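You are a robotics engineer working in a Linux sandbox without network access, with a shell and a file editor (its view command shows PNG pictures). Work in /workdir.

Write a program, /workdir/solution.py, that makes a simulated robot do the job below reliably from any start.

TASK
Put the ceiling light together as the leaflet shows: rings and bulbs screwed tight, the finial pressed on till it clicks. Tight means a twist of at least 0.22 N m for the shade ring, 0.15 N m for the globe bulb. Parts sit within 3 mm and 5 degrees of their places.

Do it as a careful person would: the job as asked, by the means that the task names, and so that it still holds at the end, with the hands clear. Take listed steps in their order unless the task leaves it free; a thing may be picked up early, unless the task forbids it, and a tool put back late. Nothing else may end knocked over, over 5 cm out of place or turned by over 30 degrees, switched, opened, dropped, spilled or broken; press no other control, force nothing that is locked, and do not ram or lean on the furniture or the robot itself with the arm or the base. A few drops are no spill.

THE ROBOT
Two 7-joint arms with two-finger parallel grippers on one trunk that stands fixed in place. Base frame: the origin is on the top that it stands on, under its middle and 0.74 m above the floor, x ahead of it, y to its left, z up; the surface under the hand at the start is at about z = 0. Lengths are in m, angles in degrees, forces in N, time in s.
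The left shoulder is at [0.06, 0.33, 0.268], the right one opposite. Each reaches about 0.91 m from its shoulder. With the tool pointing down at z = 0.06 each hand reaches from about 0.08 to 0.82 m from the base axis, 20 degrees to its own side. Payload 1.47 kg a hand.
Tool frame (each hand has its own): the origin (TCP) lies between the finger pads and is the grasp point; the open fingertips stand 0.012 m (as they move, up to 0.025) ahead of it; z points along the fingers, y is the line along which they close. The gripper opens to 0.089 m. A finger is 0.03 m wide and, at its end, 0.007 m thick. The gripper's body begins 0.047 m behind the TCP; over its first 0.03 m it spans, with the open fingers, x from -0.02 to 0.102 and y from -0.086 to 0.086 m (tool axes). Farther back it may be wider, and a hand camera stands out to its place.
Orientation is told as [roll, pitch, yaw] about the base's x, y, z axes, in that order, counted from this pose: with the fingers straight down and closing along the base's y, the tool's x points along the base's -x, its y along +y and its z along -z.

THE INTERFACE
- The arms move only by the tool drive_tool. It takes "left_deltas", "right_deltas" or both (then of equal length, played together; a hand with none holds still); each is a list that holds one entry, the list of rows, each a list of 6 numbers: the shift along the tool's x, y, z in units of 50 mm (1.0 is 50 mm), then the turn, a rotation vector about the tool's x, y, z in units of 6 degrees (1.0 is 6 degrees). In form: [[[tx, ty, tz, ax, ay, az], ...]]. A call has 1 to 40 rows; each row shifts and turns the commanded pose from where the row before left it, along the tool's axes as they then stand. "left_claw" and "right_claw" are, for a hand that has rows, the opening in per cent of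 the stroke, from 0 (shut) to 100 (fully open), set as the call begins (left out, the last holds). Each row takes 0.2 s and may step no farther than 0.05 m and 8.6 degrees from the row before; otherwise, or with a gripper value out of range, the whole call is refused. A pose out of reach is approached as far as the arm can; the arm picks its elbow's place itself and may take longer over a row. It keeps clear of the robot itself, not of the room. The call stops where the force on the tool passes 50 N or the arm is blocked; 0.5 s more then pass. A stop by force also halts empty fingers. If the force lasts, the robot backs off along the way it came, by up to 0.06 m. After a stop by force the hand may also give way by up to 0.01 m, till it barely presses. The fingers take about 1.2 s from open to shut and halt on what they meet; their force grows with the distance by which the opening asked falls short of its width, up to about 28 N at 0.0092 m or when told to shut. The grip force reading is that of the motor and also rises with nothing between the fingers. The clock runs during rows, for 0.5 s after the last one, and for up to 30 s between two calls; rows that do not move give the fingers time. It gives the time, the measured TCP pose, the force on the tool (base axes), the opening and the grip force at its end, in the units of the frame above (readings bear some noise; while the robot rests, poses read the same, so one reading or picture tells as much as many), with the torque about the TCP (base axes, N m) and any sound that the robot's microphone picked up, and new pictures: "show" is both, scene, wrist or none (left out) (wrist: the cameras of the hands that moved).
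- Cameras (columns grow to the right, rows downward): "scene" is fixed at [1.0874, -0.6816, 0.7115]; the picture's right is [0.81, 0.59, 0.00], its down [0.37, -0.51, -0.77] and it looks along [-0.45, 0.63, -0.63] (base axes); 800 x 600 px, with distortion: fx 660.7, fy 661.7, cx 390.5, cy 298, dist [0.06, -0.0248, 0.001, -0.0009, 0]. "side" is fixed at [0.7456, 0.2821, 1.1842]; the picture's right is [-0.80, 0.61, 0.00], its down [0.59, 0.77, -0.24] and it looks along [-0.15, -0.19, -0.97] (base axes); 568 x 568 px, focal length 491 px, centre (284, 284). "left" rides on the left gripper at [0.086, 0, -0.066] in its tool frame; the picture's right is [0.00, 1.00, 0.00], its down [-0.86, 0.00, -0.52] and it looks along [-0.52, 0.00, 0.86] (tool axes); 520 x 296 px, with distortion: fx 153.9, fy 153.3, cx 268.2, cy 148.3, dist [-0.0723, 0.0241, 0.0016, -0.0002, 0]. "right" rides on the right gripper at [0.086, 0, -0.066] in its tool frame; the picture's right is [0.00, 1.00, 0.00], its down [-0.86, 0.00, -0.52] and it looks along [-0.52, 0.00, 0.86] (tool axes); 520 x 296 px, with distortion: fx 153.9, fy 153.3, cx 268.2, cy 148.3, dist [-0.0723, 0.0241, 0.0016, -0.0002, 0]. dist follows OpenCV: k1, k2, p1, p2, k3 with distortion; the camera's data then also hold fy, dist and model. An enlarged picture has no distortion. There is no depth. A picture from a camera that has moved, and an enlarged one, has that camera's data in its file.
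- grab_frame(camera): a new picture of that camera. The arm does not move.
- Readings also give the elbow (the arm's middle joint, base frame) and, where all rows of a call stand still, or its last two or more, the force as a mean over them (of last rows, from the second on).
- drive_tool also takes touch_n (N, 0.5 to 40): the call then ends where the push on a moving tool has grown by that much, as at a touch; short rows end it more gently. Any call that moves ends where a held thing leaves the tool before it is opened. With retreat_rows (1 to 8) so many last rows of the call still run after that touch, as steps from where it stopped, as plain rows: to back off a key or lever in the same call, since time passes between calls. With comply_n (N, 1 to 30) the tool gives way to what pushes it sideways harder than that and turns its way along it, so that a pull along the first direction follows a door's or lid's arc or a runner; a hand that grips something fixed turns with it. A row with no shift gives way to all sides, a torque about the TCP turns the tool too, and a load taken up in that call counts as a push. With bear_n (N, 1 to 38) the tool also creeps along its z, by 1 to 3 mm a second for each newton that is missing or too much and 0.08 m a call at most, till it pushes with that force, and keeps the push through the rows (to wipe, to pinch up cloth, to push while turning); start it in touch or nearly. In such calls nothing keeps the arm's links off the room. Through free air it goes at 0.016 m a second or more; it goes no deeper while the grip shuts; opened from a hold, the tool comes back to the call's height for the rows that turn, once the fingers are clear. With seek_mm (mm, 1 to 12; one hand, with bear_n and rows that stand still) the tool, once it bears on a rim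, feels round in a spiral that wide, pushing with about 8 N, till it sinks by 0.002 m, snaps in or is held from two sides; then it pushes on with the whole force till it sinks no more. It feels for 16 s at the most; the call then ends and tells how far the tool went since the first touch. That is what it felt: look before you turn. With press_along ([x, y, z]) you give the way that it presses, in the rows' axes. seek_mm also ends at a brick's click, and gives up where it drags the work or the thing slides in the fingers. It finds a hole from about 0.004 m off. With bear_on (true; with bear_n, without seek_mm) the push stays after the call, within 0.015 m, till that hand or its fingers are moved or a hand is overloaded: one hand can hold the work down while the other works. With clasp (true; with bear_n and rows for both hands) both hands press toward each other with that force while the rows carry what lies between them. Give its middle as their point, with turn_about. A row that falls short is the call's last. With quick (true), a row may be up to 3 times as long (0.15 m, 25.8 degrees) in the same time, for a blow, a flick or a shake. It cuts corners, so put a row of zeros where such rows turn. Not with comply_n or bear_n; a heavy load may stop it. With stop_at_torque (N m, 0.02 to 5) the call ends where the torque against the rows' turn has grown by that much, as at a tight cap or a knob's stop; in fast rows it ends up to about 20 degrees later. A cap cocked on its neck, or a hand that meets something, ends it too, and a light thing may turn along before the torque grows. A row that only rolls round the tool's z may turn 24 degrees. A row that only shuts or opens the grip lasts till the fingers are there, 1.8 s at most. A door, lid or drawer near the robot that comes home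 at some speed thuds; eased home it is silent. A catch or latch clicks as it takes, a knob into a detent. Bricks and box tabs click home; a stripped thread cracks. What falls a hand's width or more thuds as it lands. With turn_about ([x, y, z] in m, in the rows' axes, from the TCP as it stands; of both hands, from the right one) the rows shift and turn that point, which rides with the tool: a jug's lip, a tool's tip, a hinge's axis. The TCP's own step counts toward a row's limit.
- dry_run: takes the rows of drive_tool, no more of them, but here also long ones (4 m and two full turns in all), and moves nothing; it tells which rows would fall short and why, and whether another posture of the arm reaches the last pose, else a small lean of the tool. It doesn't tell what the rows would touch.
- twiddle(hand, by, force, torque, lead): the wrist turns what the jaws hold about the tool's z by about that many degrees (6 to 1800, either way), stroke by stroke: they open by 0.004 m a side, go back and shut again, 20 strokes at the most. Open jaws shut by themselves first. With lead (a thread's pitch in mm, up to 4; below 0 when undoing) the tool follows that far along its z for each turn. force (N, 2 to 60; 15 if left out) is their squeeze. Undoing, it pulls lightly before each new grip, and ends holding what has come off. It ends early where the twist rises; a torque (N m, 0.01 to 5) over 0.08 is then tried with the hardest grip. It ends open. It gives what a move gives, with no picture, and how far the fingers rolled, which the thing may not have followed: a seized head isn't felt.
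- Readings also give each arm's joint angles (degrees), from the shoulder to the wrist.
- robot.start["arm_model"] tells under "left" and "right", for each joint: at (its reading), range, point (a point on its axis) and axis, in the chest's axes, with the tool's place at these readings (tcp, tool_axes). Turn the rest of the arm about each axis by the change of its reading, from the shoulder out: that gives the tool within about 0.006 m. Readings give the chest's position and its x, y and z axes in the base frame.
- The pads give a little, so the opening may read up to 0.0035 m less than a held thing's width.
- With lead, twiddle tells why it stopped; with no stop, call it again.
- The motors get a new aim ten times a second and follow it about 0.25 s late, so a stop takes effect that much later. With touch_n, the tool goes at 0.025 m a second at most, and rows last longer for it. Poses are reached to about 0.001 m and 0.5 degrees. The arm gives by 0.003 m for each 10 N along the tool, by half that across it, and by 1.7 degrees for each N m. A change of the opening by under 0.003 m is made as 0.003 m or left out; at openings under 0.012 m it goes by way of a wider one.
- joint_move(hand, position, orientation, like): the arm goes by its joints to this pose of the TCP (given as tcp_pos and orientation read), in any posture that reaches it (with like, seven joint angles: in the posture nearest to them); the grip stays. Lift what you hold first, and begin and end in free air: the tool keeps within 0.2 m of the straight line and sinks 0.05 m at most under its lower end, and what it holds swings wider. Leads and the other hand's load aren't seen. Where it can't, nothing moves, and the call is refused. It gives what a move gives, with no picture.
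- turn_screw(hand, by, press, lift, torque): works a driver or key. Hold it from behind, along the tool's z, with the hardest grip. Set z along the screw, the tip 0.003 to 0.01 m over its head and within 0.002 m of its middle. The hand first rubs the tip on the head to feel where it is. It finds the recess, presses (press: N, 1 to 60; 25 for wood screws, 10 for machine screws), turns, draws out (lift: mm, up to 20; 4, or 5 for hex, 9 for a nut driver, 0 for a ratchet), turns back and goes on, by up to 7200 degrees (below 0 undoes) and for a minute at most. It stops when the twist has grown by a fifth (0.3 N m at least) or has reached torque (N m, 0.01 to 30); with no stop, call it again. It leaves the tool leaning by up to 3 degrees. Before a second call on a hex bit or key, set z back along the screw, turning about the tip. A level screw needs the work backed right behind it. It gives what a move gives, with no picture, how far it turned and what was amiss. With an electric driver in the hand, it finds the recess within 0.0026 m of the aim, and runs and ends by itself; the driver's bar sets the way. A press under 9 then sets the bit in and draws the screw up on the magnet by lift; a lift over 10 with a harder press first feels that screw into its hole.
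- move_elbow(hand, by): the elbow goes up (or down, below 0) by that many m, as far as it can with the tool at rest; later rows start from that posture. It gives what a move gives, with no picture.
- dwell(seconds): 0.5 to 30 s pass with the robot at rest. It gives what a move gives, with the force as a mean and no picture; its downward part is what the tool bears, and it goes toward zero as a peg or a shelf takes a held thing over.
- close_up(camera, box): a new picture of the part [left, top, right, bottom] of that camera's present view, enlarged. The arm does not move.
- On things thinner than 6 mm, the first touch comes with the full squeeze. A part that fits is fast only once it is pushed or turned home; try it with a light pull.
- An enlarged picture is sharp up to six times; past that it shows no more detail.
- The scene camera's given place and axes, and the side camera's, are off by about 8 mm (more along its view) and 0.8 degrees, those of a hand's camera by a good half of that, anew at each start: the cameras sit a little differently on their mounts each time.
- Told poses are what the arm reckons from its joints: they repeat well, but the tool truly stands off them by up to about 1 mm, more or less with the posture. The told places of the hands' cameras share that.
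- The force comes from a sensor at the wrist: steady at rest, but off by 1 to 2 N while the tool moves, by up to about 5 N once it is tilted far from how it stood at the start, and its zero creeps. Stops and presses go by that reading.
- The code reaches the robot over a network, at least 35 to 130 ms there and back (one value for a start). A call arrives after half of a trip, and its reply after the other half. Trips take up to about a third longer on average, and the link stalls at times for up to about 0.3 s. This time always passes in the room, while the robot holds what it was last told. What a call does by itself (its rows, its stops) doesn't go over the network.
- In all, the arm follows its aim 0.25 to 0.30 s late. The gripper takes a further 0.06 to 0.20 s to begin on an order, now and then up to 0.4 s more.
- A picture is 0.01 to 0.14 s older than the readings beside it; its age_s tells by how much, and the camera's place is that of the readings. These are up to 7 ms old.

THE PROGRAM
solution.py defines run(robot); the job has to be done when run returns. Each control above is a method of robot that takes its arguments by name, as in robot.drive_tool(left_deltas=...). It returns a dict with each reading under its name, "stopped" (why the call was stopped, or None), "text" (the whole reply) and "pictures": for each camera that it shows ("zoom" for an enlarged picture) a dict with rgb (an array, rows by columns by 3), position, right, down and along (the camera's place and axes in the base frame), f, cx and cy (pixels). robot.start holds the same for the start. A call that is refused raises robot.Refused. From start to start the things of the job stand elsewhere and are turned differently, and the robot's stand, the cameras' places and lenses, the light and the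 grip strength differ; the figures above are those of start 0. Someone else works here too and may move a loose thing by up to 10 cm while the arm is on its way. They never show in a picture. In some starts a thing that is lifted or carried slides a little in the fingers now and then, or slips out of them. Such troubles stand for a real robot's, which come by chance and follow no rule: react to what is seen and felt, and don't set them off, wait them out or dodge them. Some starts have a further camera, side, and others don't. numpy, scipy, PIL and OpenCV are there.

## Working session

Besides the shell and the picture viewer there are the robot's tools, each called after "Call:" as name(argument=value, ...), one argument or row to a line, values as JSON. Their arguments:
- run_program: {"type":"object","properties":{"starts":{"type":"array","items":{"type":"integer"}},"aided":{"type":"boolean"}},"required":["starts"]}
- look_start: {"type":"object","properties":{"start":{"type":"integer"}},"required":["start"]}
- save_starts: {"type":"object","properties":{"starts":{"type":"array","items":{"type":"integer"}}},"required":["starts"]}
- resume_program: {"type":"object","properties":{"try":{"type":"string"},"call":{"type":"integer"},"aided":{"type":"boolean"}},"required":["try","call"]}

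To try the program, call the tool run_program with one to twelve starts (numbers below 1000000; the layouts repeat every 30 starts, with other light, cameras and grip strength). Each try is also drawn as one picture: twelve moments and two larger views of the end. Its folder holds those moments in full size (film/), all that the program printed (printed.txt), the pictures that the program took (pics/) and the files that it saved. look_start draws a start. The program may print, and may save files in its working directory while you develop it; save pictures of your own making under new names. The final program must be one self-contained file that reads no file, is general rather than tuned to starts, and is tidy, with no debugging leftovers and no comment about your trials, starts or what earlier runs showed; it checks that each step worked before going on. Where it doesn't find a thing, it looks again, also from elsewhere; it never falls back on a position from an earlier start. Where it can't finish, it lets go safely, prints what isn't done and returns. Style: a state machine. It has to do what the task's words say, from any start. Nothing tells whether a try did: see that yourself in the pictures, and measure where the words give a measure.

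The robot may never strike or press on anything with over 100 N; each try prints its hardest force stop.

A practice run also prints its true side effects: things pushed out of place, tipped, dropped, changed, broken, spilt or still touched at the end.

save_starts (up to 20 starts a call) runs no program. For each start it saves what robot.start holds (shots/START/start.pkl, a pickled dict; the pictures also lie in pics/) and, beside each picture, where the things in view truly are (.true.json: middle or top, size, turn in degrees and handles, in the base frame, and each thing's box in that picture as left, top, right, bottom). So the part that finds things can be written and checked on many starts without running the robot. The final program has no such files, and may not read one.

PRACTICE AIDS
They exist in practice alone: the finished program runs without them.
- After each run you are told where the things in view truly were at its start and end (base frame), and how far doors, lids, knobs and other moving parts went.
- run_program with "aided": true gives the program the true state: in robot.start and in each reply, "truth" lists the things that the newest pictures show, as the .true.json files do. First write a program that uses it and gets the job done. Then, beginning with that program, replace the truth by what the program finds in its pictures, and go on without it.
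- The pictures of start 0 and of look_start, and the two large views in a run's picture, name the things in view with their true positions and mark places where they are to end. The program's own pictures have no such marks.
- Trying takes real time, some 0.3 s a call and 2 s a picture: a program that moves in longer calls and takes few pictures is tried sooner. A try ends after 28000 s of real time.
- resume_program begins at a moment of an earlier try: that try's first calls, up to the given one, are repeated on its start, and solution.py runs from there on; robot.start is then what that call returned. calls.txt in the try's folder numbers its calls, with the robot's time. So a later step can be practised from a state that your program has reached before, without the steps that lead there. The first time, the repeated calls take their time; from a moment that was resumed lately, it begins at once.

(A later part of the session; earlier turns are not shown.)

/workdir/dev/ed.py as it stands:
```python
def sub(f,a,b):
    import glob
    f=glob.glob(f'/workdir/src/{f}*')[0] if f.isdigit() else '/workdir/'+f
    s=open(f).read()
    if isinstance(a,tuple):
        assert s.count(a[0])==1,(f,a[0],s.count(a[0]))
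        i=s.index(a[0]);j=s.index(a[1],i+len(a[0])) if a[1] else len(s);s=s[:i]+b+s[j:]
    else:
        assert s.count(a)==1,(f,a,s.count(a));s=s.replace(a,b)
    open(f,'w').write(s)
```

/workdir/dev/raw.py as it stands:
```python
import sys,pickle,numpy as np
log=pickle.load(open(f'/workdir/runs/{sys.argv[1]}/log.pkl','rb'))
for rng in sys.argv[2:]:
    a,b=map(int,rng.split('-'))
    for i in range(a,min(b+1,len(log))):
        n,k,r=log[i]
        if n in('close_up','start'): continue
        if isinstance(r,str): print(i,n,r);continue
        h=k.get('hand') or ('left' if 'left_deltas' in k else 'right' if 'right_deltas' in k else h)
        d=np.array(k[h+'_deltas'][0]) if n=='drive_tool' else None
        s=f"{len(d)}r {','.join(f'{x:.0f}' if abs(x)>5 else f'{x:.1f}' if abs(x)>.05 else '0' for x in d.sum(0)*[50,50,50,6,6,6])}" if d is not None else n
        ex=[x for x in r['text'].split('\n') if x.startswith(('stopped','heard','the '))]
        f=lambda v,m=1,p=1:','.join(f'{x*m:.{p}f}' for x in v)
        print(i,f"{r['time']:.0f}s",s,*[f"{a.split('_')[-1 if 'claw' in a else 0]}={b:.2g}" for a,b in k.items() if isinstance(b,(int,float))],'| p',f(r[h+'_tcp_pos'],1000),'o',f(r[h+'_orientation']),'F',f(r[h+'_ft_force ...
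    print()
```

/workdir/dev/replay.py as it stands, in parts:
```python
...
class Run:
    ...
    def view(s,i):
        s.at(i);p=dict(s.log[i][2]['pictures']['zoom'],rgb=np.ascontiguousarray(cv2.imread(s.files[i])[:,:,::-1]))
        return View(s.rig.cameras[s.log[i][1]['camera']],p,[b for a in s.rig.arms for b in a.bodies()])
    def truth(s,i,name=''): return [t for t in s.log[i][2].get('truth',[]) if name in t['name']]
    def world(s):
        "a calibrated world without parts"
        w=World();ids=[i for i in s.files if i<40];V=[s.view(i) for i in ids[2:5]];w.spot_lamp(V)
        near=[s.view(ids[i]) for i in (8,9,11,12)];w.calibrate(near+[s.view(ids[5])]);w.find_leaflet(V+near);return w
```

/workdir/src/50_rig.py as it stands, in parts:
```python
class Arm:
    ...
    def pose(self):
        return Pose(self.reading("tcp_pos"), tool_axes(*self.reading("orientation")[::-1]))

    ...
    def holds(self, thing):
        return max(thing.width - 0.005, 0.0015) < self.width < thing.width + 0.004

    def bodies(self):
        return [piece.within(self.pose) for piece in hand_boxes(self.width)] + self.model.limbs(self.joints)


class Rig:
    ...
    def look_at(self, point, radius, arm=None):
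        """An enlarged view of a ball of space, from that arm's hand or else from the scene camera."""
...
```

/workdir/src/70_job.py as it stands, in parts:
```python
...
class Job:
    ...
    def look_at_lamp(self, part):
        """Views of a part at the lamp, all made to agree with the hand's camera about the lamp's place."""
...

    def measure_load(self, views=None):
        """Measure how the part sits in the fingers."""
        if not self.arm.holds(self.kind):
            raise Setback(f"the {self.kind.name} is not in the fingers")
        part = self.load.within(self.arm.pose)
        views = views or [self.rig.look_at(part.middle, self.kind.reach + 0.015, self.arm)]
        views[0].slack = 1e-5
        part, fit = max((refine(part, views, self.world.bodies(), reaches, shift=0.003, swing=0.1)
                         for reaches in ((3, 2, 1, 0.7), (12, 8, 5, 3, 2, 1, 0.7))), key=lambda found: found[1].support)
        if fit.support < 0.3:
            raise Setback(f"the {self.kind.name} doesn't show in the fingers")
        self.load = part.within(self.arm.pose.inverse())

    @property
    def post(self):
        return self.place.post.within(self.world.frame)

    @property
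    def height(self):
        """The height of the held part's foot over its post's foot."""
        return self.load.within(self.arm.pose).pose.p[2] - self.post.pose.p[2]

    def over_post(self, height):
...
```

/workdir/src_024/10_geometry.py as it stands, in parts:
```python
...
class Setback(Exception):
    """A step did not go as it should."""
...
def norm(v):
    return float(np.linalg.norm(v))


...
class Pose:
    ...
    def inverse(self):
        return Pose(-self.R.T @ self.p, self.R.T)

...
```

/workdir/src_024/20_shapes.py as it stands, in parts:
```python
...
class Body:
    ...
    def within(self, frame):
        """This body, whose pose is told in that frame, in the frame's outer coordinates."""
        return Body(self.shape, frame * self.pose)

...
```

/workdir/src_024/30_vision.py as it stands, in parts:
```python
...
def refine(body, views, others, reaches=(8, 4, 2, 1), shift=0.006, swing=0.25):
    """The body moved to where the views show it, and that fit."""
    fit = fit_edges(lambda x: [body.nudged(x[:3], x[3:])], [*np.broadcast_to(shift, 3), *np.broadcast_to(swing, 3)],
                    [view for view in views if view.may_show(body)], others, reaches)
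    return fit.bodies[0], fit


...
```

```bash
cd /workdir; sed -n 260,520p src/70_job.py
```

```text
                       key=lambda tool: tool.degrees_to(meant) + norm(tool.p - meant.p) / 0.01)
            if tool and tool.degrees_to(meant) < 12:
                self.pick = self.pick._replace(part=part, tool=tool)
                return
        raise Setback(f"the {self.kind.name} doesn't lie as it did")

    def grasp(self):
        """Go down around the part, shut the fingers and lift it."""
        part, tool = self.pick.part, self.pick.tool
        self.arm.follow([(tool.at_height(self.arm.aim.p[2]), 0.004), (tool, 0.004)], touch_n=4)
        if self.arm.pose.p[2] > tool.p[2] + 0.003:
            raise Setback("the fingers met something on their way down")
        self.arm.hold(opening=0)
        self.world.loose.remove(part)
        if not self.arm.holds(self.pick):
            self.arm.hold(opening=self.pick.opening)
            raise Setback(f"the fingers didn't close on the {self.kind.name}")
        self.load, self.fastened = as_held(part, self.arm.pose), False
        post = self.world.post_under(part)
        if not post:
            self.world.misfits.clear()
        elif post is self.pick.post and can_screw(self.load):
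            self.place = Place(0, post, tool)
            self.look_at_lamp(part)
            return State.SCREW
        elif not self.comes_off(post):
            raise Setback(f"the {self.kind.name} doesn't come off its post")
        self.rise()
        return State.CARRY if self.pick.post else State.SET_ASIDE

    def set_aside(self):
        """Lay a part that can't be fitted from this grasp where it is easy to take."""
        spot = Planner(self.world, self.arm).clear_spot(self.pick.part, self.pick.tool)
        self.setbacks.append(f"the {self.kind.name} couldn't be fitted as it was held")
        self.lay_down((spot or self.pick).tool)
        self.look_below()
        return State.CHOOSE

    def carry(self):
        """Bring the part over its post and line it up by what the cameras show of both."""
        self.rise()
        self.measure_load()
        planner, posts = Planner(self.world, self.arm), self.world.posts_for(self.load.within(self.arm.pose))
        self.place = (planner.best_place(self.load, [post for post in posts if post is self.pick.post])
                      or planner.best_place(self.load, posts))
        if not self.place:
            return State.SET_ASIDE
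        self.travel(aloft(self.place.tool, self.load), self.place.tool, can_screw(self.load))
        mouth = self.post.shape.height
        self.arm.move(self.over_post(mouth + 0.02))
        self.measure_load(self.look_at_lamp(self.load.within(self.arm.pose)))
        self.arm.move(self.over_post(mouth + 0.005), step=0.006)
        return State.INSERT

    def insert(self):
        """Lower the part onto its post, feeling for the way in if it catches."""
        self.rig.sounds.clear()
        kind, rest = self.kind, self.kind.home + self.kind.thread
        stages = [(self.post.shape.height - 0.005, 0.002), (rest + 0.004, 0.005), (kind.home - 0.003, 0.0015)]
        for feel in (4, 6, None):
            self.arm.follow([(self.arm.aim.shifted((height - self.height) * UP), step)
                             for height, step in stages if height < self.height] or [(self.arm.aim, 1)], touch_n=4)
            if feel and self.height > rest + 0.003 and self.arm.holds(kind):
                self.arm.hold(2, bear_n=7, seek_mm=feel, press_along=self.downward())
            if not self.arm.holds(kind):
                raise Setback(f"the {kind.name} left the fingers")
            if kind.pitch and self.height < rest - kind.thread / 2:
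                return self.try_another_post()
            if self.height < rest + 0.003:
                return State.SCREW if can_screw(self.load) else State.RELEASE
        raise Setback(f"the {kind.name} doesn't go onto its post")

    def screw(self):
        """Turn the part stroke by stroke till it resists, then tighten it. If it binds early, turn it back."""
        arm, kind, height = self.arm, self.kind, self.height
        about = Pose(self.load.point(kind.waist), aligning(UP, -self.load.pose.axis))
        to_turn, slack_twist = 360 * (kind.thread / kind.pitch + 1.5), arm.reading("ft_torque")[2]
        while to_turn > 0:
            stroke, before = arm.model.roll_left(arm.joints), arm.pose.p[2]
            resists = stroke and arm.twist(stroke, about, step=16, bear_n=4, stop_at_torque=0.42 * kind.twist)
            height, to_turn = max(height + arm.pose.p[2] - before, kind.home), to_turn - max(stroke, 60)
            if resists and self.tighten(about, slack_twist):
                if height < kind.home + 0.6 * kind.thread:
                    self.fastened = True
                    return State.RELEASE
                arm.twist(-arm.model.roll_left(arm.joints, -1), about, bear_n=2)
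            arm.hold(opening=kind.width + 0.01)
            arm.move(Pose(self.post.point(height + kind.waist + TOP_GRIP), aligning(arm.aim.axis, -UP) @ arm.aim.R))
            arm.twist(-arm.model.roll_left(arm.joints, -1), rest=1)
            slack_twist = arm.reading("ft_torque")[2]
            arm.hold(opening=0)
            about = Pose()
            self.load = Body(kind, Pose(self.post.point(height))).within(arm.pose.inverse())
            if not arm.holds(kind):
                raise Setback(f"the fingers lost the {kind.name}")
        return self.try_another_post()

    def tighten(self, about, slack_twist):
        """Turn on degree by degree till the twist at the wrist, which chatters, averages what the part needs."""
        felt = collections.deque(np.zeros(5), maxlen=5)
        for _ in range(45):
            self.arm.twist(1.0, about, rest=1)
            felt.append(self.arm.reading("ft_torque")[2] - slack_twist)
            if np.mean(felt) >= self.kind.twist:
                return True
        return False

    def release(self):
        """Open the fingers and take the hand off the part."""
        height = np.clip(self.height, self.kind.home, self.kind.home + self.kind.thread * (not self.fastened))
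        self.left_at = Body(self.kind, Pose(self.post.point(height)))
        self.let_go()
        if self.kind is FINIAL:
            self.fastened = self.rig.heard("snap", "click")
        return State.CHECK

    def press(self):
        """Press the finial home with the shut fingertips, ever harder, till it clicks."""
        arm, tips = self.arm, finger_reach(0) * UP
        top = self.kind.home + self.kind.height + tips[2]
        outward = heading(bearing_of(self.post.pose.p - arm.model.points[1]))
        yaws = bearing_of(outward) + HALF_TURNS
        self.travel(Planner(self.world, arm).stand_over([self.post.point(top + 0.03)], yaws))
        self.look_at_lamp(self.kind.at_home(self.post))
        arm.hold(opening=0)
        arm.move(Pose(self.post.point(top + 0.012), arm.aim.R))
        arm.follow([(arm.aim.shifted(-0.016 * UP), 0.002)], touch_n=4)
        touch, pushed = arm.pose.outward(tips), np.zeros(3)
        for count in range(22):
            force, stray = arm.reading("ft_force"), arm.pose.outward(tips) - touch
            if self.rig.heard("snap", "click") or norm(stray) > 0.006:
                break
            # The arm gives outward as the push grows, and a finial that sticks is rocked a little.
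            step = (0.00015 * force - 0.7 * stray) * [1, 1, 0] - (force[2] < 39) * 0.0025 * (UP + 0.25 * outward)
            step += (force[2] > 30) * 0.002 * heading(90 * count)
            pushed += step
            if arm.push(step):
                break
        arm.push(0.004 * UP - pushed, rows=4)
        self.fastened = self.rig.heard("snap", "click")
        self.rise()
        arm.hold(opening=FULL_OPENING)
        return State.CHECK

    def check(self):
        """See whether the part sits in its place; in doubt, look from another side too."""
        kind, post = self.kind, self.place.post
        for last in (False, True):
            views = self.look_at_lamp(self.left_at)
            part, fit = self.world.measure(self.left_at, views)
            x, y, z = part.middle - kind.at_home(self.post).middle
            # A click or a twist has told more than a picture can.
            doubt = 0.005 if self.fastened else 0.003
            in_place = fit.support > 0.3 and max(np.hypot(x, y), abs(z)) < doubt and part.tilt < 5
            if in_place and (self.fastened or not (kind.pitch or kind is FINIAL)):
                self.world.fitted[kind, post] = kind.at_home(post)
                self.world.misfits.clear()
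                self.setbacks, self.shunned = [], []
                return State.CHOOSE
            if last or fit.support > 0.5 and not self.fastened and self.world.post_under(part):
                break
            yaws = bearing_of(-self.arm.pose.R[:, 0]) + SIDE_TURNS
            stands = np.linspace(self.post.pose.p, self.world.frame.p + 0.02 * UP, 4)[:3] + 0.19 * UP
            self.travel(Planner(self.world, self.arm).stand_over(stands, yaws))
        self.setbacks.append(f"the {kind.name} isn't home yet")
        if kind is FINIAL and self.world.post_under(part):
            return State.PRESS
        if fit.support > 0.3:
            self.world.loose.append(part)
        return State.CHOOSE

    def recover(self):
        """After a setback, try again with the part in the hand, or free the hand and see how things lie."""
        self.rig.call("dwell", seconds=1.5)
        self.arm.aim = self.arm.pose
        if not self.surveyed:
            return State.SURVEY
        if self.load and self.arm.width > 0.0015:
            on_post = self.world.post_under(self.load.within(self.arm.pose))
            if len(self.setbacks) % 3 and self.arm.holds(self.kind) and not on_post:
                return State.CARRY
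            self.put_back()
        self.load = None
        self.rise()
        if self.kind and self.world.missing(self.kind):
            self.look_below()
        for leaflet in self.world.leaflet:
            views = [self.rig.look_at(leaflet.middle, 0.27, arm) for arm in (self.arm, None)]
            self.world.measure_leaflet([leaflet], views)
        return State.CHOOSE

    def finish(self):
        """Let go of anything held, take the hands away and tell how the job stands."""
        for step in (lambda: self.load and self.put_back(), lambda: self.travel(self.arm.lookout)):
            try:
                step()
            except (Setback, self.rig.robot.Refused) as trouble:
                self.setbacks.append(str(trouble))
        left = [f"{len(self.world.open_posts(kind))} x {kind.name}" for kind in LEAFLET_ORDER
                if self.world.open_posts(kind)]
        if left:
            print(f"Not fitted: {', '.join(left)}. Last trouble: {self.setbacks[-1]}.")
        else:
            print("The light is put together.")
        return State.DONE


def run(robot):
    Job(robot).run()
```

```bash
cd /workdir; python dev/raw.py 024_start10 527-552 | cut -c1-200; cat dev/trace.py | head -80
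```

```text
527 855s 5r 72,0.7,59,0.2,0,0.2 | p 512.2,229.7,114.9 o 0.2,-50.2,31.6 F 0.6,-2.2,3.5 T -0.01,0.40,0.26 w 64.4
530 859s 17r 48,-0.6,40,-0.2,0,-0.1 touch=4 | p 512.2,228.8,52.4 o 0.2,-50.1,31.6 F 0.8,-2.2,3.1 T 0.01,0.39,0.26 w 64.4
531 861s 1r 0,0,0,0,0,0 claw=0 | p 512.3,228.7,52.3 o 0.2,-50.2,31.9 F 0.8,-2.1,3.5 T 0.01,0.38,0.28 w 44.4
532 864s 9r -121,0,-102,0,0,0 | p 511.3,228.2,210.8 o 0.1,-50.0,31.9 F 0.7,-2.0,2.7 T -0.01,0.35,0.24 w 44.4
534 866s dwell seconds=1.5 | p 511.4,228.3,210.7 o 0.1,-50.0,31.9 F 0.7,-1.9,2.8 T -0.02,0.36,0.24 w 44.4
536 868s dwell seconds=1.5 | p 511.4,228.3,210.7 o 0.1,-50.0,31.9 F 0.6,-2.0,2.8 T -0.01,0.35,0.24 w 44.4
538 870s dwell seconds=1.5 | p 511.4,228.3,210.7 o 0.1,-50.0,31.9 F 0.6,-2.0,2.8 T -0.02,0.35,0.24 w 44.4
539 871s joint_move | p 512.2,229.6,210.6 o 0.1,-50.0,32.0 F 0.6,-2.1,3.0 T -0.02,0.37,0.24 w 44.4
540 879s 38r 122,0,102,0,0,0 touch=3 | p 512.6,228.4,52.2 o 0.1,-50.1,31.9 F 0.5,-2.5,3.8 T 0.03,0.34,0.25 w 44.4 stopped in row 38 .. the force on the tool changed by 
541 880s 1r 0,0,0,0,0,0 claw=63 | p 512.6,228.4,52.2 o 0.1,-50.1,31.9 F 0.5,-2.2,3.3 T 0.00,0.36,0.25 w 56.4
542 883s 9r -120,0.2,-100,0,0,0 | p 512.8,229.3,208.3 o 0.1,-50.1,31.9 F 0.8,-2.2,3.2 T 0.01,0.38,0.26 w 56.4
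543 884s 3r -31,0,-26,0,0,0 claw=1e+02 | p 512.8,229.1,249.0 o 0.0,-50.1,31.9 F 0.8,-2.2,3.2 T 0.00,0.38,0.27 w 88.8
548 898s joint_move | p 514.1,229.5,198.1 o 0.1,49.8,-148.0 F 0.9,-2.3,2.9 T 0.03,0.38,0.28 w 88.8
549 899s 1r 0,0,0,0,0,0 claw=73 | p 514.0,229.5,198.0 o 0.1,49.8,-148.0 F 0.9,-2.4,2.9 T 0.04,0.37,0.28 w 64.9



# ---- development trace (not part of the final program)
import pickle, time, sys, traceback
np.set_printoptions(precision=1, suppress=True, linewidth=250)
class Recorder:
    def __init__(s, robot):
        s._r, s.start, s.Refused, s.log, s.truth, s.t = robot, robot.start, robot.Refused, [], [], 0
        s.log.append(('start', {}, s._slim(robot.start)))
    def _slim(s, r):
        return {k: ({c: {**{a: b for a, b in p.items() if a != 'rgb'}} for c, p in v.items()} if k == 'pictures' else v) for k, v in r.items()}
    def __getattr__(s, name):
        def call(**k):
            try: r = getattr(s._r, name)(**k)
            except s.Refused as e:
                s.log.append((name, k, str(e))); print('   REFUSED', name, e); raise
            s.log.append((name, k, s._slim(r))); s.t = r.get('time', s.t)
            if r.get('truth'): s.truth = (s.truth + [r['truth']])[-3:]
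            extra = [x[:110] for x in r['text'].split('\n') if x.startswith(('stopped', 'heard', 'the '))]
            if extra and name != 'close_up':
                h = k.get('hand') or ('left' if 'left_deltas' in k else 'right')
                print(f"     #{len(s.log)-1}", {a: b for a, b in k.items() if a in ('touch_n', 'bear_n', 'seek_mm')}, 'z', r[h+'_tcp_pos'][2], 'F', r[h+'_ft_force'], 'Tz', r[h+'_ft_torque'][2], 'w', r[h+'_grip_width'], extra)
            return r
        return call
    def err(s, body, name=None):
        ts = [t for tr in s.truth[::-1] for t in tr if t['name'] == (name or body.shape.name)]
        if not ts: return f'at {body.middle*1000} tilt {body.tilt:.1f}'
        t = min(ts, key=lambda t: norm(body.middle - t['centre']))
        return f"at {body.middle*1000} err {(body.middle - t['centre'])*1000} tilt {body.tilt:.1f}/{t['tilt']}"
def traced(robot):
    global refine
    rec = Recorder(robot); last = {}
    def wrap(cls, name, before=None, after=None):
        f = getattr(cls, name); f = getattr(f, 'raw', f)
        def g(self, *a, **k):
            if before: before(self, *a)
            try: r = f(self, *a, **k)
            except Setback as e:
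                if before: print('   SETBACK', name, e)
                raise
            if after: after(self, r, *a)
            return r
        g.raw = f; setattr(cls, name, g)
    raw = getattr(refine, 'raw', refine)
    def refine(*a, **k):
        last['fit'] = raw(*a, **k); return last['fit']
    refine.raw = raw
    def att(tool): return f"lean {angle_between(tool.axis,-UP):.0f}>{bearing_of(tool.axis):.0f} yaw {bearing_of(-tool.R[:,0]):.0f}"
    notes = dict(
        survey=lambda j, r: print('   lamp', j.world.frame.p*1000, 'leaflet', len(j.world.leaflet), 'missing', [j.world.missing(k) for k in LEAFLET_ORDER], [(c.mount_error.p*1000, np.degrees(rotvec_of(c.mount_error.R))) for c in j.rig.cameras.values()]),
        choose=lambda j, r: r is State.APPROACH and print('== PICK', j.kind.name, j.pick.arm.side, j.pick.part.middle*1000, f'tilt {j.pick.part.tilt:.0f} cost {j.pick.cost:.1f}', att(j.pick.tool), f'open {j.pick.opening:.3f}'),
        insert=lambda j, r: print(f'   inserted {(j.height - j.kind.home - j.kind.thread)*1000:.1f}', att(j.arm.pose), 'post', j.place.post.pose.p[:2]*1000),
        check=lambda j, r: print('   checked', rec.err(last['fit'][0]), 'off', (last['fit'][0].middle - j.kind.at_home(j.post).middle)*1000, f"sup {last['fit'][1].support:.2f} fastened {j.fastened} fitted {len(j.world.fitted)}"))
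    for st in State:
        if st is not State.DONE:
            wrap(Job, st.value, lambda j, n=st.value: print(f' [{rec.t:.0f}s #{len(rec.log)}] {n}'), notes.get(st.value))
    wrap(Job, 'measure_load', None, lambda j, r, *a: print('   load', j.load.point(j.kind.waist)*1000, f'slant {slant(j.load):.1f} w {j.arm.width}', rec.err(j.load.within(j.arm.pose)), f"sup {last['fit'][1].support:.2f}"))
    wrap(Job, 'tighten', None, lambda j, r, *a: print('   tighten', r, [e[2][j.arm.side+'_ft_torque'][2] for e in list(itertools.takewhile(lambda e: not e[2]['stopped'], rec.log[::-1]))[::-1]], 'z', j.arm.pose.p[2]))
    wrap(World, 'measure', None, lambda w, r, *a: last.update(fit=r))
    wrap(World, 'follow', None, lambda w, r, *a: print('   follow', r and rec.err(r), f"sup {last['fit'][1].support:.2f}"))
    wrap(World, 'register', None, lambda w, r, *a: print(f'   register {r:.2f} yaw {bearing_of(w.frame.R[:,0]):.1f}', rec.err(Body(Block((1, 1, 112), 0), w.frame), 'lamp canopy')))
    wrap(World, '_admit', None, lambda w, r, b: b in w.loose and print('   found', b.shape.name, rec.err(b), f"sup {last['fit'][1].support:.2f}"))
    return rec
def run(robot):
    rec = traced(robot)
    try: Job(rec).run()
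    except Exception: traceback.print_exc(file=sys.stdout)
    pickle.dump(rec.log, open('log.pkl', 'wb'))
    print('cpu', time.process_time(), 'sim', rec.t)
    print(' ' * 3000)
```

```bash
cd /workdir; cat > tmp/b1.py <<'E'
exec(open('/workdir/dev/replay.py').read())
ims=[]
for name,i in (('024_start10',533),('024_start38',447),('024_start38',622)):
    r=Run(name);w=r.world();v=r.view(i);arm=r.rig.arms[0]
    t=min(r.truth(i,'bulb'),key=lambda t:norm(np.array(t['centre'])-arm.pose.p))
    print(name,t,arm.pose.p)
    ims.append(cv2.resize(cv2.imread(r.files[i]),(420,420)))
cv2.imwrite('tmp/b1.png',np.hstack(ims))
E
OMP_NUM_THREADS=1 python tmp/b1.py
```

```text
024_start10 {'name': 'globe bulb', 'centre': [0.53, 0.245, 0.189], 'size': [0.045, 0.045, 0.076], 'yaw': -3.0, 'tilt': 78, 'foot_top_z': [0.155, 0.224]} [0.51 0.23 0.21]
024_start38 {'name': 'globe bulb', 'centre': [0.526, 0.221, 0.19], 'size': [0.045, 0.045, 0.076], 'yaw': -107.0, 'tilt': 78, 'foot_top_z': [0.155, 0.224]} [0.51 0.24 0.21]
024_start38 {'name': 'globe bulb', 'centre': [0.526, 0.22, 0.19], 'size': [0.045, 0.045, 0.076], 'yaw': -107.0, 'tilt': 78, 'foot_top_z': [0.155, 0.225]} [0.51 0.24 0.21]
```

View /workdir/tmp/b1.png

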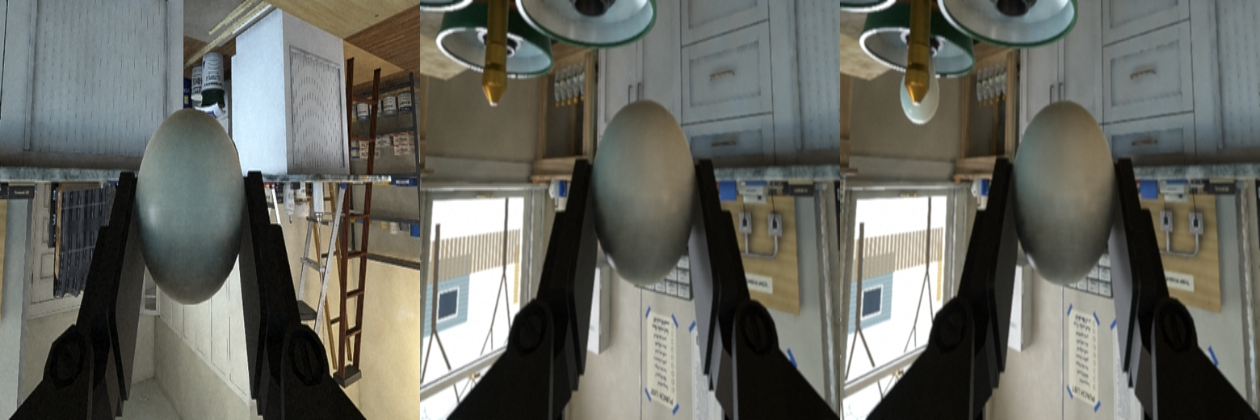

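```bash
cd /workdir; python - <<'E'
exec(open('dev/ed.py').read())
sub('70',('    def measure_load(self, views=None):','    @property\n    def post(self):'),'''    def measure_load(self, views):
        """Measure how the part sits in the fingers. Tells whether it showed well enough for that."""
        if not self.arm.holds(self.kind):
            raise Setback(f"the {self.kind.name} is not in the fingers")
        views[0].slack = 1e-5
        part, fit = max((refine(self.held, views, self.world.bodies(), reaches, shift=0.003, swing=0.1)
                         for reaches in ((3, 2, 1, 0.7), (12, 8, 5, 3, 2, 1, 0.7))), key=lambda found: found[1].support)
        if fit.support > 0.3:
            self.load = part.within(self.arm.pose.inverse())
        return fit.support > 0.3

    @property
    def held(self):
        return self.load.within(self.arm.pose)

''')
sub('70','        self.measure_load()\n','        self.measure_load([self.rig.look_at(self.held.middle, self.kind.reach + 0.015, self.arm)])\n')
sub('70','''        self.measure_load(self.look_at_lamp(self.load.within(self.arm.pose)))
''','''        if not self.measure_load(self.look_at_lamp(self.held)):
            raise Setback(f"the {self.kind.name} doesn't show in the fingers")
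''')
s=open('src/70_job.py').read()
s=s.replace('self.load.within(self.arm.pose)','self.held').replace('        return self.held\n','        return self.load.within(self.arm.pose)\n')
open('src/70_job.py','w').write(s)
E
grep -n "self.held\|def held" -A0 src/70_job.py | cut -c1-150; sh dev/build.sh; rm -rf src_028; cp -r src src_028
export OMP_NUM_THREADS=1; timeout 560 python dev/fake.py 3 2>&1 | tail -4 | cut -c1-200
```

```text
115:        part, fit = max((refine(self.held, views, self.world.bodies(), reaches, shift=0.003, swing=0.1)
--
122:    def held(self):
--
132:        return self.held.pose.p[2] - self.post.pose.p[2]
--
154:        if self.world.post_under(self.held):
--
176:        posts = self.world.posts_for(self.held)
--
303:        self.measure_load([self.rig.look_at(self.held.middle, self.kind.reach + 0.015, self.arm)])
304:        planner, posts = Planner(self.world, self.arm), self.world.posts_for(self.held)
--
312:        if not self.measure_load(self.look_at_lamp(self.held)):
--
441:            on_post = self.world.post_under(self.held)
1883 solution.py
 [738s #566] choose
 [738s #566] finish
The light is put together.
cpu 255.622137947 pictures 211
```

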